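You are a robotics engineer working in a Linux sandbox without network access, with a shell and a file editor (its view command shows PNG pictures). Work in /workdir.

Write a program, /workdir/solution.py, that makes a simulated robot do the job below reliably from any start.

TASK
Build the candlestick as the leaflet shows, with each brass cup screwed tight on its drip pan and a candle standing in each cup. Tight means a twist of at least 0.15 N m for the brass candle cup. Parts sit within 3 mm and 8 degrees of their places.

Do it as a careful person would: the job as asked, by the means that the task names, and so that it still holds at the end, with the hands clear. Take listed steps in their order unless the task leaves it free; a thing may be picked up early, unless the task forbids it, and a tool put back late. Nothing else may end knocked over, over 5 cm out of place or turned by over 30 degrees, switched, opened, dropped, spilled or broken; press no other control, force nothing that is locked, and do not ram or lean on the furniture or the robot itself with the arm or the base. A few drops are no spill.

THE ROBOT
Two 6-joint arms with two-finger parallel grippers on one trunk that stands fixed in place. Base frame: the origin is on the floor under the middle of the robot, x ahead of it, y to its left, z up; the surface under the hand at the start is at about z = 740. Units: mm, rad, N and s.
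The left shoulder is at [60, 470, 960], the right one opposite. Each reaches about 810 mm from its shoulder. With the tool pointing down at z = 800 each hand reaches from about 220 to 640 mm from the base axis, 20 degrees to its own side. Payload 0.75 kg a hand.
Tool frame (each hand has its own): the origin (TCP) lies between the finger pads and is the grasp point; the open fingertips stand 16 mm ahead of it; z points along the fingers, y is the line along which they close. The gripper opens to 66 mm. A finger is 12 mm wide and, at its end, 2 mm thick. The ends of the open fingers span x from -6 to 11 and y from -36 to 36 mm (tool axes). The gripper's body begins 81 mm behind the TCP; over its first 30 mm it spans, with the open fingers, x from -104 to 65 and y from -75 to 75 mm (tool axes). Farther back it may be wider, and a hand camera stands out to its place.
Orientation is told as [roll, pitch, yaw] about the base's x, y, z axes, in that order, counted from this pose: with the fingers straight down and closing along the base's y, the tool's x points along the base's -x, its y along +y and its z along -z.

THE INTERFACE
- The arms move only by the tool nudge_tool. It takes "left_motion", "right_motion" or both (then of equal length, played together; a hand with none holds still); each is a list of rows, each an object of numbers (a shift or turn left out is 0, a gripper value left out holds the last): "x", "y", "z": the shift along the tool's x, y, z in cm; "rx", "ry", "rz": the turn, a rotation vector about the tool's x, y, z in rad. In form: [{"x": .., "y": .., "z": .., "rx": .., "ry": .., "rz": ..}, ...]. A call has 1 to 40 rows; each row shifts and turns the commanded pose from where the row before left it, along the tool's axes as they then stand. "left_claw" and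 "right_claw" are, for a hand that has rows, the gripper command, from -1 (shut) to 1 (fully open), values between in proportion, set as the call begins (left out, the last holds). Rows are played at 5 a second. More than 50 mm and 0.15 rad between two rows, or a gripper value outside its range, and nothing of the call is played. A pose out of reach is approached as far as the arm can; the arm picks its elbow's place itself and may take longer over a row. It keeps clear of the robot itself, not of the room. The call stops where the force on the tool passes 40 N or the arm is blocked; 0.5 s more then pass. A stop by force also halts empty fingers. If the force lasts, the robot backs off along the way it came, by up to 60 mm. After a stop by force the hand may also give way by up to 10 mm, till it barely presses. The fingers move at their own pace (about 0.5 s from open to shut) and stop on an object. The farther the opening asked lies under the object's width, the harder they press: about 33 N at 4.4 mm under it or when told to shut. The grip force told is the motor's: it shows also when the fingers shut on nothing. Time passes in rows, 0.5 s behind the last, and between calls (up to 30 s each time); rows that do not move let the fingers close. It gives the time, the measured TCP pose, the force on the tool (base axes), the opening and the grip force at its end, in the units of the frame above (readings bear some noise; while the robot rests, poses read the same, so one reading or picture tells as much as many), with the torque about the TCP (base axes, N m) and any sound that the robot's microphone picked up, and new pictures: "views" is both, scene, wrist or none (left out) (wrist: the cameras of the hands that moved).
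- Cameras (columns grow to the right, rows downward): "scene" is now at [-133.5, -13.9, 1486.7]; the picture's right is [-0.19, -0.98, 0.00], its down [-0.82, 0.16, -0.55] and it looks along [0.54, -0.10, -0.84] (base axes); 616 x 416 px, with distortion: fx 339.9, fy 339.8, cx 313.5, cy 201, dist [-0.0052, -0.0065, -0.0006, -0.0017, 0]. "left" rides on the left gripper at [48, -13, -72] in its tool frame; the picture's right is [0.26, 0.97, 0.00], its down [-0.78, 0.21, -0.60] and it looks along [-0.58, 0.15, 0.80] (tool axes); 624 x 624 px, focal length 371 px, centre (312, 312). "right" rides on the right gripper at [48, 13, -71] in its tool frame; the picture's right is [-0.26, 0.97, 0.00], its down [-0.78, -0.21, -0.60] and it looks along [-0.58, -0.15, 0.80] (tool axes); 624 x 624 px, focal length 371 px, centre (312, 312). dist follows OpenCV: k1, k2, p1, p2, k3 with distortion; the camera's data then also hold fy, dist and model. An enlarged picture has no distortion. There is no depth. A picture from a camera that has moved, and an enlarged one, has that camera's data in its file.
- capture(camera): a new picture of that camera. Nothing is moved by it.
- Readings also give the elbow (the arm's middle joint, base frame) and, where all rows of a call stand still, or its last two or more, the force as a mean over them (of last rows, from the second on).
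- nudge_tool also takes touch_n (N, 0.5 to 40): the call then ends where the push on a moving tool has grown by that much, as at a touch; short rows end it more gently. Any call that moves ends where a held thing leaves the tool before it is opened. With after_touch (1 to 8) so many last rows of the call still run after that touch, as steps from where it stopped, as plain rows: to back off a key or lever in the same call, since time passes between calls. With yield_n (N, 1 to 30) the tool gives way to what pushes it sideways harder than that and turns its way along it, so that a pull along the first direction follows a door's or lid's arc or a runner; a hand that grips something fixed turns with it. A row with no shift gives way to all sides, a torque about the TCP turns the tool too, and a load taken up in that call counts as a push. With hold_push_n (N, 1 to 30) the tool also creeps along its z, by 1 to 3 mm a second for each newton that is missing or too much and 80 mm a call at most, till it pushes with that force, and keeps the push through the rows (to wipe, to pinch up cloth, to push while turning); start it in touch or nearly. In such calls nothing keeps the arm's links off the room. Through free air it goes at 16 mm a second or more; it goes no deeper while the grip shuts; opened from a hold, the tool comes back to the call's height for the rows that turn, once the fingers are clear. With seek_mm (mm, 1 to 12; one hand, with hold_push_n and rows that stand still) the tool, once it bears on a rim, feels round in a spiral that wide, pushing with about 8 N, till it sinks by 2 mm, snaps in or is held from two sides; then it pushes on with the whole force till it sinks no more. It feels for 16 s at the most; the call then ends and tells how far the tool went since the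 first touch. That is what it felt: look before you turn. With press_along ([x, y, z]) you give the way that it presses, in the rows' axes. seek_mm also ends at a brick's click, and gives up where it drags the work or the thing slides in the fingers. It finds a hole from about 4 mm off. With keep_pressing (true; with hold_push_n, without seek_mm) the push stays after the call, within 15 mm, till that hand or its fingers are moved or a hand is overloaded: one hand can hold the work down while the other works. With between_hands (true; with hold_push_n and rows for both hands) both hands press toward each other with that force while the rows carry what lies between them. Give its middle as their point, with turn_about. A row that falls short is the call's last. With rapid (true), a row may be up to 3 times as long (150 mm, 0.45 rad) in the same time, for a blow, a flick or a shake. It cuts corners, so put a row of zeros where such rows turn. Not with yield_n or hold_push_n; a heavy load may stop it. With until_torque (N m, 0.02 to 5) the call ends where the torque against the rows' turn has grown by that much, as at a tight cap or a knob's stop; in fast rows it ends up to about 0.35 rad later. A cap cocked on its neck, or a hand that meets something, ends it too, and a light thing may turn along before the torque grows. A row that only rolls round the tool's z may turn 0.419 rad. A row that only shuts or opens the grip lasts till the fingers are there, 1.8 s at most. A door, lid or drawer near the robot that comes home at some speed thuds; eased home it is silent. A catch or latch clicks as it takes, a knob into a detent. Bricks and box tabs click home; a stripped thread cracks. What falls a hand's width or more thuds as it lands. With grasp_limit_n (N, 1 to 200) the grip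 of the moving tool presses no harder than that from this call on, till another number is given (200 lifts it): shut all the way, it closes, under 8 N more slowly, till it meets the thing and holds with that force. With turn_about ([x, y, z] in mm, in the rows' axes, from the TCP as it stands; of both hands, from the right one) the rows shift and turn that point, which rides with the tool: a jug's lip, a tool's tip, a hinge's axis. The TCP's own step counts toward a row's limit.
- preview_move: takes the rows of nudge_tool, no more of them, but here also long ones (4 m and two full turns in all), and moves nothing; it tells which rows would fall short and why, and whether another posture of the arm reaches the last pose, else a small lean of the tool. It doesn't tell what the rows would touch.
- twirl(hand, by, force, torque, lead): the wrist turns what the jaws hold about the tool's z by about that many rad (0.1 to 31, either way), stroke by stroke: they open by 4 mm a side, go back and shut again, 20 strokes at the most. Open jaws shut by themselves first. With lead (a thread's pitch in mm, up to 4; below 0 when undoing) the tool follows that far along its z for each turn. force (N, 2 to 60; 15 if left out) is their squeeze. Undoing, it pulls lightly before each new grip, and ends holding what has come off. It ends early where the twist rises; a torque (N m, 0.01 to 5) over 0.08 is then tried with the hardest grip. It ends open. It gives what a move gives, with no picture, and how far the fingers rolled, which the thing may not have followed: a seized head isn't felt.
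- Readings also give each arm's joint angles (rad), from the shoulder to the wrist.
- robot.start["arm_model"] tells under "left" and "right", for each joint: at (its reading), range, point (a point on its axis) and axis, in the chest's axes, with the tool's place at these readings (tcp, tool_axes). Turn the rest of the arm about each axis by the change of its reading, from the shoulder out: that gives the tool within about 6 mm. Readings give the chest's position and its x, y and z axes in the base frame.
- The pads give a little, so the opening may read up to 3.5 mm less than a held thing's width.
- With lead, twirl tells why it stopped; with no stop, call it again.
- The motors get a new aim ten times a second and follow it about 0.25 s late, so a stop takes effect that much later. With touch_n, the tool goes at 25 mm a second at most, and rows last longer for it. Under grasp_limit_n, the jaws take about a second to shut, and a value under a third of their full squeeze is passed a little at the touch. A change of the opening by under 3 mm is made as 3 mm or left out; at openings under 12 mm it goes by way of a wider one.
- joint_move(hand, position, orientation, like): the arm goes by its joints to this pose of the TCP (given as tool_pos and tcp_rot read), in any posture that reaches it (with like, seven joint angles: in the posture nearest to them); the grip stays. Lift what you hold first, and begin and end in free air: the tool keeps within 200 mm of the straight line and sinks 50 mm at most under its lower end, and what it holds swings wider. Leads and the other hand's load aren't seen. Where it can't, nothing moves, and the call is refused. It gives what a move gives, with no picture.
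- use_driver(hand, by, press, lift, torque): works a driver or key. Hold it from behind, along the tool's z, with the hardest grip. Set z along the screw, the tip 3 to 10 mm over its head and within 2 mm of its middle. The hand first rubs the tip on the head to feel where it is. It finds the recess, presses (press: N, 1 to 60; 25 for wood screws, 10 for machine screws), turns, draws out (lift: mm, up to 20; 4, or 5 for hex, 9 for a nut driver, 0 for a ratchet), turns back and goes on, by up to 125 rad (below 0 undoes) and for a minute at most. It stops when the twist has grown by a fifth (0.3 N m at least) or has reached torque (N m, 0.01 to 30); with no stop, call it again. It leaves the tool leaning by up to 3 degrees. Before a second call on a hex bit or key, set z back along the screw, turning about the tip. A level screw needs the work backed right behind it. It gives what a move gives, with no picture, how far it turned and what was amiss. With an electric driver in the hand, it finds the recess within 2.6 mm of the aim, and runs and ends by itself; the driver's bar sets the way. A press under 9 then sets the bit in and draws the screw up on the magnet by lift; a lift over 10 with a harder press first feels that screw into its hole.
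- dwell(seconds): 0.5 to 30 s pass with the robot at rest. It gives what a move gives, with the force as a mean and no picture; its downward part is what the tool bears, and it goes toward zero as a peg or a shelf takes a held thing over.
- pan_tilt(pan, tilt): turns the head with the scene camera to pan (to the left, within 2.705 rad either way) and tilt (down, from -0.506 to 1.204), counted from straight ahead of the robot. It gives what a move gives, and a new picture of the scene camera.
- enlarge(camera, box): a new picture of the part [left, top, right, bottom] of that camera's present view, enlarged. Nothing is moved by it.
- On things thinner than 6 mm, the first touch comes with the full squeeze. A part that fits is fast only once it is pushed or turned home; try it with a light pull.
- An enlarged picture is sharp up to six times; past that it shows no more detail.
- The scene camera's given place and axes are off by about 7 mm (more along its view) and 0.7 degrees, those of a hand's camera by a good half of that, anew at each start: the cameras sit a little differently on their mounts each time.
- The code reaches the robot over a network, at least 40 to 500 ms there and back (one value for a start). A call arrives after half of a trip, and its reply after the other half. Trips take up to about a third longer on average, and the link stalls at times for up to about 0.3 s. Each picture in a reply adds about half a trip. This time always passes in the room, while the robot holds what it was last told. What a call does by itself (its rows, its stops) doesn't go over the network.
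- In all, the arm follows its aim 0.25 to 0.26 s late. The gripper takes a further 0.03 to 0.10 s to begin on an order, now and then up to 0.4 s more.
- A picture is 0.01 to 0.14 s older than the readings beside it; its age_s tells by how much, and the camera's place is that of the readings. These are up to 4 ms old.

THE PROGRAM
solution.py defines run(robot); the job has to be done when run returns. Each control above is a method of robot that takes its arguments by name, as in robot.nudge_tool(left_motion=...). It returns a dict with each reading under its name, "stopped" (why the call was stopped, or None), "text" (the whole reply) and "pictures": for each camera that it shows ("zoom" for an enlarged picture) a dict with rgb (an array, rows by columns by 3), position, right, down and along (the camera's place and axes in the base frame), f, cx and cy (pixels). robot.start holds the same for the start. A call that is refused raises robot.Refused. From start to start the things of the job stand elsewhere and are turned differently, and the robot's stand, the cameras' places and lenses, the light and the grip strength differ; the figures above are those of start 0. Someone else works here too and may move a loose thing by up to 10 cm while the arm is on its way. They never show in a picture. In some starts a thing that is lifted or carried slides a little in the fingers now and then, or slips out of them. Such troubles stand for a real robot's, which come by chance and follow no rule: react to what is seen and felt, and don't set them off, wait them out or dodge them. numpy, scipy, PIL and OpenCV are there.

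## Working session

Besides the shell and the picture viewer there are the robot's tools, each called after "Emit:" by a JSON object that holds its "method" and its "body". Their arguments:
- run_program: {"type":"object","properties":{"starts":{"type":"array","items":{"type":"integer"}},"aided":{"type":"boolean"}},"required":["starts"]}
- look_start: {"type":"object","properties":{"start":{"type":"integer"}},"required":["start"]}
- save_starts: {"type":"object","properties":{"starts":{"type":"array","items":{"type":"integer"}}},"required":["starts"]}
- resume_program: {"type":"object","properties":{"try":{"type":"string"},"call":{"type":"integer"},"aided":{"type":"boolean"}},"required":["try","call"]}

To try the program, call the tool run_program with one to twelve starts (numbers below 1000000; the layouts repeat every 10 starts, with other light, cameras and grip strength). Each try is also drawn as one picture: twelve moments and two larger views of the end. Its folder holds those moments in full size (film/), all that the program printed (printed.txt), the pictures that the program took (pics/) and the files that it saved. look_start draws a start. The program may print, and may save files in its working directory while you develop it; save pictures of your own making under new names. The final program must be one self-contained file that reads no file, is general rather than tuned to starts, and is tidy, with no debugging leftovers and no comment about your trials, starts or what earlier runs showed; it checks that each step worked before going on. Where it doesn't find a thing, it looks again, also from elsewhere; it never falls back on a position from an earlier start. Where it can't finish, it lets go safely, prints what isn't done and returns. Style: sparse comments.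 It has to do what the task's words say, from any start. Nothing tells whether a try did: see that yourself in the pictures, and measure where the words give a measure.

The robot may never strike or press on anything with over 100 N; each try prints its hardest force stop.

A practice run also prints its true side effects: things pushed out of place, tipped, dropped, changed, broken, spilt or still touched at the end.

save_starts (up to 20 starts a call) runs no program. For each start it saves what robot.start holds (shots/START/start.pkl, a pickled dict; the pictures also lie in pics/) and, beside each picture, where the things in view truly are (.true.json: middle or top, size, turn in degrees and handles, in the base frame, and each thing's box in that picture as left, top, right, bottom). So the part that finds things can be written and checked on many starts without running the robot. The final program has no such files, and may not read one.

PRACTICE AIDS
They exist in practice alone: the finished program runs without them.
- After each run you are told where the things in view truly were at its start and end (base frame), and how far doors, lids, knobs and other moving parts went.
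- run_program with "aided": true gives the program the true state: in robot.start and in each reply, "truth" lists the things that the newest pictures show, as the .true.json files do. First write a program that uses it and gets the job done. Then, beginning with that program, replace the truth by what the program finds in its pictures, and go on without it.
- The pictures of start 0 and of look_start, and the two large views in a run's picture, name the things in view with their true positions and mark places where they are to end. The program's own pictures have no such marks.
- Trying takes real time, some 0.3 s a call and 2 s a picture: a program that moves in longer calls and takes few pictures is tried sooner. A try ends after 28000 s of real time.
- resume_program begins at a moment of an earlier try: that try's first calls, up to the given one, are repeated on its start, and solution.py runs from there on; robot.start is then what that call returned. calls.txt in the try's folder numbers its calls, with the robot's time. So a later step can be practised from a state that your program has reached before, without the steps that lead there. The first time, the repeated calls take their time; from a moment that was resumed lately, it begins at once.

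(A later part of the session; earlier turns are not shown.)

```bash
cd /workdir; cat dev/j_skills.py
```

```text
# ---------------------------------------------------------------- picking up, setting down, fitting on

class Slot:
    """A place on the candlestick: on which part, where on it, and how far above it a part first meets its guide."""

    def __init__(self, kind, carrier, local, entry):
        self.kind, self.carrier, self.local, self.entry, self.part, self.done = kind, carrier, local, entry, None, False

    def planned(self, site):
        return site if self.carrier is None else self.carrier.planned(site) @ self.local

    @property
    def T(self):
        return self.carrier.part.T @ self.local

    def mount(self, part):
        part.put(self.carrier.part, self.local, variances(*PLAY[part.kind]))
        part.known, part.mounted, self.part = True, True, part

    def unmount(self):
        part, self.part, self.done = self.part, None, False
        part.put(None, part.T, np.zeros((6, 6)))
        part.mounted = False
        return part

    def skew(self):
        return heading((inv(self.local) @ self.part.local)[:3, 0])

    def seated(self):
        error = inv(self.local) @ self.part.local
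        return abs(error[2, 3]) < 3 and norm(error[:2, 3]) < 4 and error[2, 2] > np.cos(0.13)


PAN_FLOOR, CUP_FLOOR = 3.0, 14.6
STROKE, TIGHT = 2.7, 0.26
POST_PLAY, SWEEP = 0.12, 0.27
FORKS = Grasps(CUP, (0, 180), (0, 12, 24), [30], 6.5, 26.5, 20)
PLAY = {BALL: (0.4, 0.4, 0.3, 0.01, 0.01, 0.06), SPACER: (0.4, 0.4, 0.4, 0.015, 0.015, 0.06),
        LONG: (0.4, 0.4, 0.4, 0.015, 0.015, 0.06), SHORT: (0.4, 0.4, 0.5, 0.015, 0.015, 0.06),
        PAN: (0.5, 0.5, 0.3, 0.015, 0.015, 0.003), CUP: (0.3, 0.3, 0.5, 0.01, 0.01, 0.003), CANDLE: (1, 1, 1.5, 0.03, 0.03, 0.003)}


def make_slots():
    """The leaflet's places in its order, the foot first."""
    slots, z = [Slot(FOOT, None, np.eye(4), 0)], POST_BASE
    for kind, thickness, turn in ((BALL, 40, 0), (LONG, LONG.hub, 0), (SPACER, 34, 0), (SHORT, SHORT.hub, np.pi / 2)):
        slots.append(Slot(kind, slots[0], frame(UP * z, rot_z(turn)), POST_TOP - z))
        z += thickness
    studs = [(arm, (s * arm.kind.reach, 0, arm.kind.seat), arm.kind.stud) for arm in (slots[2], slots[4]) for s in (1, -1)]
    studs.append((slots[4], (0, 0, SHORT.hub), POST_TOP - z))
    cups = [Slot(CUP, arm, frame(at + UP * PAN_FLOOR), length - PAN_FLOOR) for arm, at, length in studs]
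    return (slots + [Slot(PAN, arm, frame(at), length) for arm, at, length in studs] + cups
            + [Slot(CANDLE, cup, frame(UP * CUP_FLOOR), CUP.height - CUP_FLOOR) for cup in cups])


def hover_over(kind, G, T):
    """Where the open fingers wait before they go down round a part, from the grasp."""
    if kind is FOOT:
        return -42 * G[..., :3, 2] * (1, 1, 0) / np.linalg.norm(G[..., :2, 2], axis=-1, keepdims=True) + 14 * UP
    top = (spheres_at(kind, T) @ (0, 0, 1, 1)).max()
    return UP * np.maximum(top + 32 - G[..., 2, 3], 42)[..., None]


def flat_gaps(X, spheres):
    """Distance seen from above between points and spheres."""
    return np.linalg.norm(X[..., None, :2] - spheres[:, :2], axis=-1) - spheres[:, 3]


def slideway(hand, part, spheres):
    """The shift that brings a part on the table 1 mm nearer to the shoulder, and how many of those are free."""
    own, inward, ways = part.spheres, unit((SHOULDER[hand.name] - part.middle) * (1, 1, 0)), []
    spheres = np.vstack([spheres[flat_gaps(part.middle, spheres) < 300], [0, 0, 0, 1]])
    for turn in (0, 0.35, -0.35, 0.7, -0.7):
        way = rot_z(turn) @ inward / np.cos(turn)
        gaps = (flat_gaps(own[:, :3] + np.arange(0, 111, 10)[:, None, None] * way, spheres).min(2) - own[:, 3]).min(1)
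        ways.append((way, 10 * np.cumprod(gaps[1:] > min(10, gaps[0] - 1)).sum()))
    return max(ways, key=lambda w: w[1])


class Skills(Eyes):
    def __init__(self, robot):
        super().__init__(robot)
        self.parked = set()

    def parking(self, hand):
        side = np.sign(SHOULDER[hand.name][1])
        return frame((280, side * 500, 1060), rot_z(side * 0.13) @ DOWNWARD)

    def park(self, hand):
        if hand.name not in self.parked:
            self.travel(hand, self.parking(hand), alone=False)
            self.parked.add(hand.name)

    def travel(self, hand, goal, opening=None, look=False, alone=True):
        for other in self.hands if alone else ():
            if other is not hand:
                self.park(other)
        self.parked.discard(hand.name)
        load = spheres_at(hand.held.kind, hand.held.local) if hand.held else NOTHING
        path = route(hand, goal, hand.width if hand.held else max(hand.width, opening or 0), self.obstacles(hand.held), load)
        hand.follow(path, 0.8 if hand.held else 1.0, opening, look)

    def pick(self, hand, part, grasp):
        """Takes the part and lifts it; false if it turns out to lie otherwise than planned."""
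        planned = part.T
        hover = hover_over(part.kind, planned @ grasp.G, planned)
        self.travel(hand, shifted(planned @ grasp.G, hover), grasp.opening, look=True)
        if not self.look_for(hand, part):
            self.lose(part, "is not where it was")
        change, G, spheres = untwist(inv(planned) @ part.T), part.T @ grasp.G, self.obstacles(part)
        if norm(change[:3]) > 8 or norm(change[3:]) > 0.17 or rate(hand, G[None], grasp, spheres, hover, lenience=1, lifting=False) > 99:
            return False
        slide = overload(hand, G, grasp)
        if slide:
            way, free = slideway(hand, part, spheres)
            slide = way * min(slide, free)
        if norm((hand.T[:3, 3] - hover - G[:3, 3])[:2]) > 4:
            hand.go(shifted(G, 0.8 * hover))
        held_at = apply(inv(grasp.G), UP * grasp.height)
        if grasp.opening < grasp.width + 13:
            hand.go(shifted(G, 0.55 * hover))
            hand.sink(held_at, apply(G, held_at) + 0.4 * hover, 4.5, 0.9)
        else:
            hand.go(shifted(G, 9 * UP))
        hand.sink(held_at, apply(G, held_at), 4.5, 0.9)
        if not -4 < hand.grip(0) - grasp.width < min(2.5, 0.15 * grasp.width):
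            hand.grip(grasp.opening)
            part.loosen(in_own_axes(part.T, (4, 4, 0, 0, 0, 0.1 * bool(part.kind.symmetry))))
            part.turn_known = False
            raise Trouble("the fingers did not shut on the %s" % part.kind.name)
        local, hand.origin = inv(hand.T) @ part.T, shifted(part.T, slide)
        local[1, 3] -= apply(local, UP * grasp.height)[1]
        part.put(hand.tool, local, in_own_axes(local, (1.0, 0.3, 1.0, 0.012, 0.035, 0.03)))
        hand.held, hand.grasp, hand.unloaded = part, grasp, hand.trim.copy()
        if np.any(slide):
            hand.go(shifted(hand.T, slide), 0.2, free=False)
        if part.kind is not FOOT:
            level = hand.T[2, 3]
            hand.go(shifted(hand.T, 30 * UP))
            if hand.T[2, 3] < level + 8:
                hand.strength -= 0.03
                raise Trouble("the %s hand does not lift the %s" % (hand.name, part.kind.name))
        return True

    def feel_hold(self, hand):
        part = hand.held
        if hand.width < hand.grasp.width - 6:
            part.put(None, part.T, np.zeros((6, 6)))
            hand.held, hand.trim = None, hand.unloaded
            self.lose(part, "slipped out of the fingers")

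    def check_hold(self, hand, *sought):
        self.feel_hold(hand)
        hand.held.loosen(in_own_axes(hand.held.local, (0.3, 0.05, 0.3, 0.003, 0.015, 0.003)))
        return self.look(hand, hand.held, *sought)

    def let_go(self, hand, opening=None):
        part, T = hand.held, hand.held.T
        hand.grip(opening or hand.grasp.opening - 1)
        hand.held, hand.trim = None, hand.unloaded
        return part, T

    def set_down(self, hand, goal):
        part = hand.held
        self.travel(hand, shifted(goal @ inv(part.local), 24 * UP), look=True)
        self.check_hold(hand)
        G = goal @ inv(part.local)
        hand.go(shifted(G, 8 * UP))
        if not hand.sink(np.zeros(3), G[:3, 3] + (0.5 if rest_of(goal) == LYING else -1.0) * UP, give=5):
            if hand.T[2, 3] > G[2, 3] + 7 and norm((goal - hand.origin)[:3, 3]) > 5:
                self.ground.block(goal[:3, 3])
                raise Trouble("something lies where the %s was to go" % part.kind.name)
            hand.ease()
        self.leave(hand)

    def leave(self, hand):
        """Opens the fingers on a part that stands on the table, and sees that it does."""
        part, T = self.let_go(hand)
        G = hand.T
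        part.lay(rested(part.kind, T), 1.5, 0.04)
        hand.go(shifted(G, hover_over(part.kind, G, part.T)), look=True)
        if not self.look_for(hand, part):
            self.lose(part, "did not stay where it was put")

    def retreat(self, hand):
        """Lifts the hand, and what it holds, clear of whatever is right under it."""
        low = hand.held.spheres if hand.held else balls([hand.T[:3, 3]], 16)
        below = self.around(hand.held.T if hand.held else hand.T, hand.held)[1]
        lift = (below @ (0, 0, 1, 1)).max(initial=TABLE + 20) + 15 - (low @ (0, 0, 1, -1)).min()
        if lift > 0:
            hand.go(raised(hand, hand.T, hand.T[2, 3] + lift))

    def around(self, T, *but):
        """The obstacles apart from those on the axis of T, and those on it."""
        spheres = self.obstacles(*but)
        on_axis = np.linalg.norm(spheres[:, :2] - T[:2, 3], axis=1) < 23
        return spheres[~on_axis], spheres[on_axis]

    def shake(self, how=1.0):
        """Allows for what a touch may have done to the candlestick."""
        self.foot.loosen(variances(0.4, 0.4, 0, 0, 0, 0.008) * how ** 2)
        for slot in self.slots[1:]:
            if slot.part is not None and slot.kind is not CUP:
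                sigmas = np.array(PLAY[slot.kind]) / 2
                sigmas[5] *= how if slot.kind.symmetry == 2 else 1
                slot.part.loosen(variances(*sigmas))

    def check_candlestick(self):
        """Makes sure that the last look has shown the candlestick, and its arms above all, where they should be."""
        built = [fit for p, fit in self.fits.items() if p.mounted or p is self.foot]
        arms = [fit for p, fit in self.fits.items() if p.mounted and p.kind not in (BALL, SPACER)]
        points = sum(fit.points for fit in arms)
        unseen = sum(fit.points for fit in built) > 30 and not any(fit.believed for fit in built)
        if unseen or points > 60 and sum(fit.count for fit in arms) < 0.45 * points:
            self.doubtful = True
            raise Trouble("the candlestick is not where it was")

    def line_up(self, hand, slot, spin):
        """Brings the held part just over its guide; gives the tool frame for each height of the part over its place."""
        part, carrier = hand.held, slot.carrier.part
        at = lambda lift: slot.T @ frame(UP * lift, spin) @ inv(part.local)
        over = at(slot.entry + 22)
        spheres, between = self.around(slot.T, part)
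        asides = np.array([shifted(over, -back * unit(over[:3, 0] * (1, 1, 0))) for back in (34, 20, 0, -20, -34)])
        q, guide = hand.solve(asides), np.array([apply(inv(G @ hand.camera.local) @ slot.T, UP * slot.entry) for G in asides])
        free = (leeway(q) > 0.01) & (room(hand, q, hand.width, spheres, between, spheres_at(part.kind, part.local)) > 8)
        free[2], shown = True, np.abs(guide[:, :2]).max(1) < 0.6 * guide[:, 2]
        self.travel(hand, asides[np.argmax(free * (1 + shown))], look=True)
        self.check_hold(hand, carrier)
        self.check_candlestick()
        if not self.fits[part].believed:
            raise Trouble("the %s is not seen in the fingers" % part.kind.name)
        hand.go(at(slot.entry + 21))
        hand.go(at(slot.entry + 12), look=True)
        self.check_hold(hand, carrier)
        hand.sink(part.local[:3, 3], apply(slot.T, UP * (slot.entry + 2)), within=0.45)
        return at

    def height_over(self, part, slot):
        return apply(inv(slot.T), part.T[:3, 3])[2]

    def fit_on(self, hand, slot, spin):
        """Lowers the held part over its post or stud, or into its cup, and lets go."""
        part = hand.held
        for _ in range(4):
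            at = self.line_up(hand, slot, spin)
            _, between = self.around(slot.T, part)
            lowest = next(lift for lift in np.arange(-2.0, 200, 2) if box_gap(at(lift)[None], BODY, between)[0] > 5)
            guided = max(slot.entry - (27 if slot.entry > 25 else 6), lowest)
            hand.sink(part.local[:3, 3], apply(slot.T, UP * guided), within=1.5)
            stuck = self.height_over(part, slot) > max(guided, 0) + 2.5
            if not stuck:
                hand.sink(part.local[:3, 3], apply(slot.T, UP * lowest), 14 if guided > 25 else 4, give=6)
                stuck = part.kind.symmetry and self.height_over(part, slot) > max(lowest, 0) + 4.5
            self.shake()
            if not stuck:
                break
            hand.go(at(slot.entry + 22))
        else:
            raise Trouble("the %s would not go on" % part.kind.name)
        self.let_go(hand)
        slot.mount(part)
        self.settle(hand, slot)

    def settle(self, hand, slot):
        """Draws the open hand back and sees that the part sits in its place."""
        part, G = slot.part, hand.T
        top = max((s[2] + s[3] for s in self.around(slot.T)[1]))
        hand.go(shifted(G, 22 * UP), look=True)
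        seen = self.look(hand, part) or self.fits[part].points < 30
        hand.go(raised(hand, G, max(top + 30, G[2, 3] + 30)))
        slot.done = seen and slot.seated()
        if not slot.done:
            raise Trouble("the %s does not sit in its place" % part.kind.name)

    def screw_on(self, hand, slot, spin):
        """Sets the cup on its stud and gives it the first turn without letting go."""
        part = hand.held
        q = hand.solve(slot.T @ frame(UP * (slot.entry + 10), spin) @ inv(part.local))
        spin = rot_z(q[5] + STROKE) @ spin
        for _ in range(4):
            at = self.line_up(hand, slot, spin)
            hand.sink(part.local[:3, 3], apply(slot.T, UP * 3.5), 2.5, within=1.2, give=4)
            self.shake()
            hand.roll(STROKE - hand.q[5], 0.7, look=True)
            if self.check_hold(hand) and self.height_over(part, slot) < slot.entry - 3.3:
                break
            hand.roll(-STROKE - hand.q[5])
            hand.go(at(slot.entry + 22))
        else:
            raise Trouble("the cup would not go on its stud")
        self.let_go(hand, 36)
        slot.mount(part)
        part.local = shifted(part.local, 3.5 * UP)
        self.tighten(hand, slot)

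    def tighten(self, hand, slot):
        """Turns the cup stroke by stroke, with the open fingers round it, until the wrist feels it tight."""
        part, axis = slot.part, -hand.flange.local[:3, 3]
        for _ in range(10):
            hand.roll(-STROKE - hand.q[5], look=True)
            self.shake()
            part.loosen(variances(0, 0, 0.8, 0, 0, 0))
            if not self.look(hand, part):
                self.doubtful = True
                raise Trouble("the cup is not seen on its stud")
            target = apply(part.T, UP * (CUP.grip[0] + CUP.grip[1]))
            if not -12 < (target - apply(hand.T, axis))[2] < 4:
                hand.go(shifted(hand.T, target + 4 * UP - apply(hand.T, axis)))
            hand.sink(axis, target, within=1.2)
            if not -3 < hand.grip(0) - CUP.grip[2] < 2:
                hand.grip(44)
                raise Trouble("the fingers did not shut on the cup")
            felt = self.stroke(hand, axis)
            hand.grip(36)
            if felt > 0.85 * TIGHT:
                break
        else:
            raise Trouble("the cup does not come tight")
        self.shake(2.5)
        slot.mount(part)
        self.settle(hand, slot)

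    def stroke(self, hand, axis):
        """Gives the most twist felt. Near the seat it goes in small steps, as pads that slip would push the cup aside."""
        start, felt, small, loaded = apply(hand.T, axis), 0.0, 0, 0
        for _ in range(24):
            if felt > TIGHT or loaded > 8 or hand.q[5] > STROKE - 0.05 or norm((apply(hand.T, axis) - start)[:2]) > 7:
                break
            if small > 0 or felt > 0.13:
                hand.roll(0.12, rest=2)
                small, loaded = small - 1, loaded + (felt > 0.13)
            else:
                hand.roll(STROKE - hand.q[5], 0.5, until_torque=0.08)
                small = 4
            felt = max(felt, hand.felt_twist())
        return felt

    # -- the arms have play on the post until the top cup clamps them

    def fork(self, arm, sweep):
        """Brings open fingers down round one of the arm's cups; gives the hand and the cup's slot."""
        rated = []
        for cup in [slot for slot in self.slots if slot.kind is CUP and slot.carrier is arm][:2]:
            spheres, facing_away = self.around(cup.T)[0], FORKS.G[:, 0, 0] * cup.local[0, 3] < 0
            for hand in self.hands:
                cost = 3.0 * facing_away + sum(rate(hand, T @ cup.local @ FORKS.G, FORKS, spheres, 40 * UP, lifting=False)
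                                               for T in (arm.part.T, arm.T @ frame(R=rot_z(sweep))))
                rated.append((cost.min(), hand, cup, FORKS[cost.argmin()]))
        cost, hand, cup, grasp = min(rated, key=lambda r: r[0])
        if cost == np.inf:
            raise Trouble("the %s is out of reach" % arm.kind.name)
        hand.grasp = grasp
        self.travel(hand, shifted(cup.T @ grasp.G, 36 * UP), grasp.opening, look=True)
        self.look_at_arm(hand, cup)
        hand.go(shifted(cup.T @ grasp.G, 6 * UP))
        hand.sink(np.zeros(3), (cup.T @ grasp.G)[:3, 3], within=1.5)
        self.look_at_arm(hand, cup)
        return hand, cup

    def look_at_arm(self, hand, cup):
        if not self.look(hand, cup.part):
            self.doubtful = True
            raise Trouble("the %s is not where it was" % cup.carrier.kind.name)

    def push(self, hand, cup, skew, firmly=False):
        """Pushes the cup with the side of a finger until its arm has that skew; what lies on the arm goes along."""
        arm, slack = cup.carrier, (hand.width - FORKS.width) / 2
        at = lambda turn: (arm.part.T @ frame(R=rot_z(turn)) @ cup.local @ hand.grasp.G)[:3, 3]
        turn, start = skew - arm.skew(), at(0)
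        way = hand.T[:3, 1] * np.sign(hand.T[:3, 1] @ (at(turn) - start))
        goal = at(turn) + slack * way
        if norm(goal - hand.T[:3, 3]) > 6:
            hand.go(frame(goal - 3 * way * (not firmly), hand.T[:3, :3]), 0.2, free=not firmly)
        if not firmly:
            hand.sink(np.zeros(3), goal, within=0.4)
        turn *= max((hand.T[:3, 3] - start) @ way - slack, 0) / ((at(turn) - start) @ way)
        for slot in self.slots[self.slots.index(arm):5]:
            slot.part.turn(turn)
            slot.part.loosen(variances(0.3, 0.3, 0, 0, 0, 0.005 + 0.2 * abs(turn)))
        hand.go(frame(at(0), hand.T[:3, :3]), 0.3, look=True)

    def find_square(self, hand, cup, way):
        """Turns the long arm until it takes the foot along; it then stands at the end of its play."""
        stood = self.foot.T[:3, 3]
        for _ in range(3):
            self.push(hand, cup, way * SWEEP, firmly=True)
            beyond = cup.carrier.skew() - way * POST_PLAY
            self.foot.turn(beyond)
            self.foot.loosen(variances(3, 3, 0, 0, 0, 0.05))
            for slot in self.slots[1:5]:
                slot.part.turn(np.clip(slot.skew() - beyond, -POST_PLAY, POST_PLAY) - slot.skew())
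                slot.part.put(self.foot, slot.part.local, variances(*PLAY[slot.kind][:5], 0.001 if slot is cup.carrier else 0.02))
            self.look_at_arm(hand, cup)
            if norm(self.foot.T[:3, 3] - stood) > 1.5:
                return

    def sweep_gap(self, way):
        built = [slot.part for slot in self.slots if slot.part]
        spheres, about = np.vstack([p.spheres for p in built]), self.foot.T
        swept = [np.c_[apply(about @ frame(R=rot_z(way * turn)) @ inv(about), spheres[:, :3]), spheres[:, 3]] for turn in (SWEEP / 2, SWEEP)]
        return min(gap(S, self.obstacles(*built)) for S in swept)

    def square_arms(self):
        """Sets the long arm to the middle of its play, and the short arm straight across it."""
        long_arm, short_arm = self.slots[2], self.slots[4]
        way = max((1, -1), key=lambda w: min(self.sweep_gap(w), 20) + 10 * w * long_arm.skew())
        for arm, sweep in ((long_arm, way * SWEEP * (self.sweep_gap(way) > 5)), (short_arm, 0)):
            hand, cup = self.fork(arm, sweep)
            if sweep:
                self.find_square(hand, cup, way)
            for _ in range(5):
                if abs(arm.skew()) * arm.kind.reach > 0.6:
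                    self.push(hand, cup, 0.0)
                    self.look_at_arm(hand, cup)
            self.retreat(hand)
```

```bash
cd /workdir; cat dev/k_plan.py
```

```text
# ---------------------------------------------------------------- choosing the next move

class Move:
    """A part is taken with a grasp and set down at `goal`, or fitted into `slot`, turned by `goal`."""

    def __init__(self, cost, hand=None, part=None, grasp=None, goal=None, slot=None):
        self.cost, self.hand, self.part, self.grasp, self.goal, self.slot = cost, hand, part, grasp, goal, slot

    def __bool__(self):
        return bool(np.isfinite(self.cost))

    def __lt__(self, other):
        return self.cost < other.cost


NO_MOVE = Move(np.inf)


def reach_of(hand, X):
    return np.linalg.norm(np.asarray(X)[..., :2] - SHOULDER[hand.name][:2], axis=-1)


def placed(T, X):
    """The points X for each of the frames T."""
    return T[:, None, :3, 3] + np.atleast_2d(X)[:, :3] @ T[:, :3, :3].transpose(0, 2, 1)


class Planner(Skills):
    def __init__(self, robot):
        super().__init__(robot)
        self.site, self.reserved, self.unrest = None, {}, 0.0
        self.random = np.random.default_rng(0)

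    def loose(self, *kinds):
        return [p for kind in kinds or (LONG, SHORT, CANDLE, BALL, SPACER, PAN, CUP) for p in self.of_kind(kind) if p.known and not p.mounted]

    def pick_costs(self, hand, part, grasps, spheres=None):
        G, spheres = part.T @ grasps.G, self.obstacles(part) if spheres is None else spheres
        cost = rate(hand, G, grasps, spheres, hover_over(part.kind, G, part.T), lifting=False)
        slide = overload(hand, G, grasps) * np.isfinite(cost)
        if slide.any():
            way, free = slideway(hand, part, spheres)
            slid = frames(G[:, :3, 3] + np.minimum(slide, free)[:, None] * way, G[:, :3, :3])
            cost = np.where(slide > 0, np.maximum(cost, rate(hand, slid, grasps, spheres, 30 * UP, wanted=slide > 0)) + 0.7 + slide / 50, cost)
        return cost + self.unrest * self.random.random(len(cost))

    # -- where the candlestick is to stand

    def planned_spheres(self, site, kind):
        """The candlestick as it will be by the time that the last part of this kind is fetched."""
        last = max(i for i, slot in enumerate(self.slots) if slot.kind is kind) + (kind.count > 1)
        return np.vstack([spheres_at(slot.kind, slot.planned(site)) for slot in self.slots[:last]])

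    def track_gap(self, kind, T, site):
        """By how much parts at the frames T keep out of the way of the foot and of the growing candlestick."""
        X, margin = placed(T, kind.spheres), kind.spheres[:, 3] + (26 if kind is CANDLE else 12)
        built = self.planned_spheres(site, kind)
        way = built[built[:, 2] - built[:, 3] < TABLE + kind.height + 45][::2]
        if not self.slots[0].done:
            way = np.vstack([way, balls(np.linspace(self.foot.T[:3, 3], site[:3, 3], 12), 64)])
        return (flat_gaps(X, way).min(2) - margin).min(1)

    def way_gap(self, kind, T, site):
        """The same, with room for the hand that fetches them."""
        built = self.planned_spheres(site, kind)
        grip = apply(resting(kind, UPRIGHT), UP * (kind.grip[0] + kind.grip[1]))[2]
        access = np.where(built[:, 2] + built[:, 3] > grip + 62, 78, 30 + kind.grip[2] / 2)
        return np.minimum(self.track_gap(kind, T, site), (flat_gaps(placed(T, kind.shape.middle)[:, 0], built) - access).min(1))

    def screwers(self, site):
        """For each cup's place, the hands that can stand upright over it."""
        able = {}
        for slot in self.slots:
            if slot.kind is CUP:
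                X = apply(slot.planned(site), UP * (slot.entry + 30.5 + 24))
                G = [frame(X, rot_z(heading(X - SHOULDER[hand.name])) @ DOWNWARD) for hand in self.hands]
                able[slot] = [hand for hand, T in zip(self.hands, G) if hand.solve(T)[2] > (0.25 if self.slots[0].done else 0.38)]
        return able

    def sites(self):
        """Places and turns for the foot from which every stud is within a hand's reach, the likeliest first."""
        cups = np.array([p.middle for p in self.loose(CUP)]).reshape(-1, 3)
        nearer = [(reach_of(hand, cups) < reach_of(other, cups) + 40).sum() for hand, other in (self.hands, self.hands[::-1])]
        rated = []
        for x, y, turn in grid(range(300, 406, 15), range(-125, 151, 25), np.radians(range(-90, 90, 15))):
            site = frame((x, y, TABLE), rot_z(heading(self.foot.T[:3, 0]) + turn))
            studs = np.array([slot.planned(site)[:3, 3] for slot in self.slots if slot.kind is CUP])
            able = list(self.screwers(site).values())
            if all(able) and studs[:, 0].min() > 240 and self.ground.carries(site[:3, 3], 72):
                strain = sum((np.maximum(reach_of(hand, studs) - 560, 0) ** 2).sum() for hand in self.hands) / 120 ** 2
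                handed = sum(max(able.count([hand]) - n, 0) for hand, n in zip(self.hands, nearer))
                blocking = sum(self.way_gap(p.kind, p.T[None], site)[0] < 0 for p in self.loose() if p.kind is not CUP)
                if gap(self.planned_spheres(site, CANDLE), self.obstacles(self.foot, *self.loose())) > 15:
                    rated.append((strain + 1.2 * handed + blocking + (wrap(turn, np.pi / 2) / 0.6) ** 2, site))
        kept = []
        for _, site in sorted(rated, key=lambda r: r[0]):
            if all(norm((site - K)[:2, 3]) > 40 or abs(wrap(heading(site[:3, 0]) - heading(K[:3, 0]), np.pi)) > 0.5 for K in kept):
                kept.append(site)
        return kept

    def choose_site(self):
        """Takes the site for which the whole job comes out cheapest on paper."""
        best, hits = (np.inf, None), 0
        for site in self.sites()[:24]:
            if hits < 5 and self.drags(site, self.obstacles(self.foot, *self.loose())):
                cost = self.rehearse(site, min(best[0] + 12, 400))
                best, hits = min(best, (cost, site), key=lambda b: b[0]), hits + np.isfinite(cost)
        if best[1] is None:
            raise Trouble("no place is found for the foot from which the job can be done")
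        self.site, self.reserved = best[1], {}

    def rehearse(self, site, budget=400.0, standing=False):
        """The cost of the rest of the job, with the moves made only on paper."""
        saved = [(thing, dict(vars(thing))) for thing in self.parts + self.slots + [self]]
        self.site, self.reserved, total, moved = site, {}, 0.0, []
        self.slots[0].done |= standing
        try:
            while not all(slot.done for slot in self.slots):
                move = self.plan()
                total += move.cost + 3
                moved.append(move.part)
                if total + 3 * sum(not slot.done for slot in self.slots[1:]) > budget or moved.count(move.part) > 5:
                    return np.inf
                part, slot = move.part, move.slot
                if part is self.foot:
                    part.local, slot.done = site, True
                elif slot:
                    part.parent, part.local, part.mounted = slot.carrier.part, slot.local, True
                    slot.part, slot.done = part, True
                else:
                    part.local = rested(part.kind, move.goal)
            return total
        finally:
            for thing, state in saved:
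                vars(thing).update(state)

    def drag_way(self, site):
        start = self.foot.T
        goal = site @ frame(R=rot_z(np.pi / 2 * np.round(heading(site[:3, :3].T @ start[:3, 0]) / (np.pi / 2))))
        return np.array([blend(start, goal, s) for s in np.linspace(0, 1, 9)])

    def drags(self, site, spheres):
        """The ways of sliding the foot to the site, the best first."""
        grasps, way, moves = grasp_sets(FOOT, UPRIGHT)[0], self.drag_way(site), []
        for hand in self.hands:
            G = way[:, None] @ grasps.G
            q = hand.solve(G)
            spare = leeway(q).min(0)
            cost = np.where((spare > 0.02) & (np.abs(np.diff(q, axis=0)).max((0, 2)) < 0.45), 0.1 / (spare + 0.03), np.inf)
            cost += (grasps.table[:, 2] / 60) ** 2 + self.unrest * self.random.random(len(cost))
            for step in (0, 8, 4, 2, 6):
                hover = hover_over(FOOT, G[step], way[step]) * (step in (0, 8))
                cost += 0.2 * rate(hand, G[step], grasps, spheres, hover, wanted=np.isfinite(cost))
            moves += [Move(cost[i], hand, self.foot, grasps[i], way, self.slots[0]) for i in np.flatnonzero(np.isfinite(cost))]
        return sorted(moves)

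    # -- clearing the site, standing cups up, bringing parts nearer

    def hands_for(self, part):
        """The hands that may fit the part; a cup has to stand where its hand can take it upright."""
        if part.kind is not CUP:
            return self.hands
        able = [hands for slot, hands in self.screwers(self.site).items() if slot.part is None]
        cups = sorted(self.loose(CUP), key=lambda p: -p.middle[1])
        for hand, order in zip(self.hands, (cups, cups[::-1])):
            if order.index(part) < able.count([hand]):
                return [hand]
        return [hand for hand in self.hands if any(hand in hands for hands in able)] or self.hands

    def lack(self, part, T, hands, reach):
        """What is still to be done about a part at the frames T before it can be fitted."""
        beyond = np.min([reach_of(hand, placed(T, part.kind.shape.middle)[:, 0]) for hand in hands], 0) - reach
        lack = np.maximum(3.0 * (self.way_gap(part.kind, T, self.site) < 0), np.where(beyond > 0, 3.5 + beyond / 100, 0))
        return np.where(T[:, 2, 2] < -0.7, 12.0, np.where(T[:, 2, 2] < 0.7, 8.0, lack))

    def spots(self, part, rest):
        """Free places on the table, and how crowded each is."""
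        kind, spheres = part.kind, self.obstacles(part)
        kept_free = [S for p, (T, S) in self.reserved.items() if p is not part and norm(p.T - T) < 15]
        X = grid(np.arange(235, 680, 18), np.arange(-430, 440, 18), [TABLE])
        X = X[self.ground.carries(X, 34) & (cKDTree(spheres[:, :2]).query(X[:, :2])[0] > 38)
              & (np.min([reach_of(h, X) for h in self.hands], 0) > 230) & (np.linalg.norm((X - part.middle)[:, :2], axis=1) > 25 * (rest == rest_of(part.T) == UPRIGHT))]
        yaws = np.arange(0, np.pi, np.pi / 8) if kind.symmetry == 2 else np.arange(0, 2 * np.pi, np.pi / 4) if rest == LYING else [0]
        poses = np.array([resting(kind, rest, yaw=yaw) for yaw in yaws])
        X = X[::2 if len(yaws) > 1 else 1, None] * (1, 1, 0)
        T = frames(X + poses[:, :3, 3], poses[:, :3, :3]).reshape(-1, 4, 4)
        S = kind.spheres[::3] if len(kind.spheres) > 12 else kind.spheres
        points, tall = placed(T, S), spheres[:, 2] + spheres[:, 3] > TABLE + 50
        gaps = np.min([cKDTree(spheres[m, :2]).query(points[..., :2])[0] - extra for m, extra in ((~tall, 10), (tall, 18))], 0) - S[:, 3]
        ok = (gaps.min(1) > (14 if kind.symmetry == 2 else 22)) & self.ground.carries(points, 14).all(1)
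        for room_needed in kept_free:
            ok &= (flat_gaps(points, room_needed).min(2) - S[:, 3]).min(1) > 0
        return T[ok], 2.5 * np.exp(-gaps.min(1)[ok] / 30) + 0.6 * ~self.ground.carries(T[ok, :3, 3], 65)

    def relay(self, part, hands, reach, sets, forced=False):
        """The best move that leaves the part better placed on the table."""
        kind, rest_now, best = part.kind, rest_of(part.T), NO_MOVE
        picks = [(hand, grasps, self.pick_costs(hand, part, grasps)) for grasps in grasp_sets(kind, rest_now)[sets] for hand in self.hands]
        picks = [pick for pick in picks if np.isfinite(pick[2]).any()]
        spheres, now = self.obstacles(part), max(self.lack(part, part.T[None], hands, reach)[0], 7.0 * forced)
        for rest in {UPRIGHT: [UPRIGHT], LYING: [UPRIGHT, LYING], UPSIDE_DOWN: [LYING] * bool(kind.side)}[rest_now]:
            if best or not picks:
                break
            T, crowding = self.spots(part, rest)
            lack = self.lack(part, T, hands, reach)
            worth = np.where((lack < now - 0.4) | (rest == LYING), lack + crowding, np.inf) + np.linalg.norm(T[:, :3, 3] - part.T[:3, 3], axis=1) / 500
            worth += np.maximum(np.min([reach_of(hand, T[:, :3, 3]) for hand in hands], 0) - 520, 0) / 100
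            if rest == LYING:
                worth += 3 * (self.track_gap(kind, T, self.site) < 0)
            for hand, grasps, first in picks:
                families = grasps.families(2 * (kind.symmetry == 2))
                wanted = np.isin(families, families[first < first.min() + 1.5 + 3 * (len(families) < 700)])
                tried, hits = np.zeros((0, 4, 4)), 0
                for k in np.argsort(np.where(reach_of(hand, T[:, :3, 3]) < 730, worth, np.inf)):
                    if worth[k] + first.min() >= best.cost or hits > 5 or len(tried) > 90:
                        break
                    if (np.abs(tried - T[k]) * (60, 60, 60, 1)).max((1, 2), initial=0).min(initial=99) < 30:
                        continue
                    tried = np.concatenate([tried, T[k:k + 1]])
                    G = T[k] @ grasps.G
                    cost, i, j = best_pair(first, rate(hand, G, grasps, spheres, hover_over(kind, G, T[k]), wanted=wanted), families)
                    if rest == LYING and np.isfinite(cost):
                        cost += self.erecting_cost(kind, T[k], spheres, hands)
                    if np.isfinite(cost):
                        best, hits = min(best, Move(cost + worth[k], hand, part, grasps[i], G[j] @ inv(grasps.G[i]))), hits + 1
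        return best

    def erecting_cost(self, kind, T, spheres, hands):
        """How well a part that lies at T can be taken for standing it up."""
        grasps = grasp_sets(kind, LYING)[0]
        steep = np.abs(grasps.table[:, 1]) < 60
        return min(rate(h, T @ grasps.G, grasps, spheres, 45 * UP, wanted=steep).min() + 2 * (h not in hands) for h in self.hands)

    def shift(self, part, sets=slice(None)):
        return self.relay(part, self.hands_for(part), 570 if part.kind is CUP else 2000, sets, forced=True)

    def unblock(self, part, tries):
        """Moves a loose part that is in the way of one of the tries: (cost, hand, tool frames, opening)."""
        near, rated = [p for p in self.loose() if p is not part], []
        for cost, hand, G, opening in tries:
            blockers = [p for p in near if room(hand, hand.solve(G), opening, p.spheres).min() < 4]
            rated.append((cost + 3 * len(blockers), blockers, G))
        tried = set()
        for _, blockers, G in sorted(rated, key=lambda r: r[0]):
            self.reserved[part] = part.T, balls(placed(G, [(0, 0, 0), (0, 0, -90), (-70, 0, -120), (0, 0, -170)]).reshape(-1, 3), 85)
            for blocker in blockers if not tried.intersection(blockers) else ():
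                move = self.shift(blocker, slice(1)) or self.shift(blocker, slice(1, None))
                if move:
                    return move
                tried.add(blocker)
        self.reserved.pop(part, None)
        return NO_MOVE

    def free(self, part):
        """Moves a neighbour that keeps the hands from the part."""
        tries, fixed = [], self.obstacles(*self.loose())
        for extra, grasps in enumerate(grasp_sets(part.kind, rest_of(part.T))):
            for hand in self.hands:
                cost = self.pick_costs(hand, part, grasps, fixed)
                for i in np.argsort(cost)[:min(12, np.isfinite(cost).sum())]:
                    G = part.T @ grasps.G[i]
                    slide = overload(hand, G, grasps) * unit((SHOULDER[hand.name] - part.middle) * (1, 1, 0))
                    way = np.array([G, shifted(G, hover_over(part.kind, G, part.T)), shifted(G, 1.2 * slide)])
                    tries.append((cost[i] + 2 * extra, hand, way, grasps.opening))
        return self.unblock(part, tries)

    def improve(self, wants, forced=False):
        """A move for the first of the wants (part, hands, reach) that can be met, by the plainest means."""
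        for sets in (slice(1), slice(1, None), None):
            for part, hands, reach in wants:
                move = self.relay(part, hands, reach, sets, forced) if sets else self.free(part)
                if move:
                    return move
        return NO_MOVE

    def tidy(self):
        """A move towards a clear site with all cups upright, and then the foot's own move."""
        wants = [(p, self.hands_for(p), 570 if p.kind is CUP else 2000) for p in self.loose()]
        wants = [want for want in wants if self.lack(want[0], want[0].T[None], *want[1:])[0] > 0]
        move = self.improve(sorted(wants, key=lambda w: (w[0].kind is CUP) * (1000 * rest_of(w[0].T) + w[0].middle[0])))
        if move or any(self.track_gap(p.kind, p.T[None], self.site)[0] < -5 for p, _, _ in wants):
            return move
        return min(self.drags(self.site, self.obstacles(self.foot)), default=NO_MOVE) or self.unblock(self.foot, [
            (m.cost, m.hand, m.goal[::2] @ m.grasp.G, m.grasp.opening) for m in self.drags(self.site, self.obstacles(self.foot, *self.loose()))[:12]])

    # -- building

    def place_costs(self, hand, slot, grasps, spheres, between):
        lift = {BALL: 36, LONG: 8}.get(slot.kind, 0)
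        return rate(hand, slot.T @ frame(UP * lift) @ grasps.G, grasps, spheres, UP * (slot.entry + 24 - lift), between,
                    np.abs(grasps.table[:, 1]) < (1 if slot.kind is CUP else 46))

    def fitting(self, slots):
        """A move that fills one of these places, or that helps towards it."""
        kind, best, least, able = slots[0].kind, NO_MOVE, np.inf, []
        grasps, parts = grasp_sets(kind, UPRIGHT)[0], self.loose(kind)
        picks = [(hand, p, self.pick_costs(hand, p, grasps)) for p in parts if rest_of(p.T) == UPRIGHT for hand in self.hands_for(p)]
        for slot in slots:
            costs = {hand: self.place_costs(hand, slot, grasps, *self.around(slot.T)) for hand in self.hands}
            costs = {hand: cost for hand, cost in costs.items() if np.isfinite(cost).any()}
            able += list(costs)
            for hand, part, first in (pick for pick in picks if pick[0] in costs):
                cost, i, j = best_pair(first, costs[hand], grasps.families(kind.symmetry))
                order = slot.T[2, 3] / 12 - reach_of(hand, slot.T[:3, 3]) / 40 + 10 * len(costs) * (kind is CUP) + 0.3 * (hand.name in self.parked)
                if cost + order < least:
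                    on_axis = frame(hand.flange.local[:3, 3] * (1, 1, 0) * (kind is CUP))
                    best = Move(cost, hand, part, grasps[i]._replace(G=grasps.G[i] @ on_axis), (grasps.G[j] @ inv(grasps.G[i]))[:3, :3], slot)
                    least = cost + order
        if best:
            return best
        wants = [(p, [hand for hand in self.hands_for(p) if hand in able], 540) for p in parts]
        wants = [want for want in wants if want[1]]
        return self.improve(wants) or self.improve(wants, forced=True) or self.clear_slot(slots, grasps)

    def clear_slot(self, slots, grasps):
        """Moves a loose part that keeps the hands from the candlestick."""
        tries = []
        for slot in slots:
            for hand in self.hands:
                cost = self.place_costs(hand, slot, grasps, *self.around(slot.T, *self.loose()))
                tries += [(cost[i], hand, slot.T @ grasps.G[i:i + 1], grasps.opening) for i in np.argsort(cost)[:min(8, np.isfinite(cost).sum())]]
        return self.unblock(self.foot, tries)

    def plan(self):
        open_slots = [slot for slot in self.slots if not slot.done]
        like = [slot for slot in open_slots if slot.kind is open_slots[0].kind]
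        if like[0].kind is FOOT:
            return self.tidy()
        return self.fitting([slot for slot in like if slot is not self.top_cup] or like)
```

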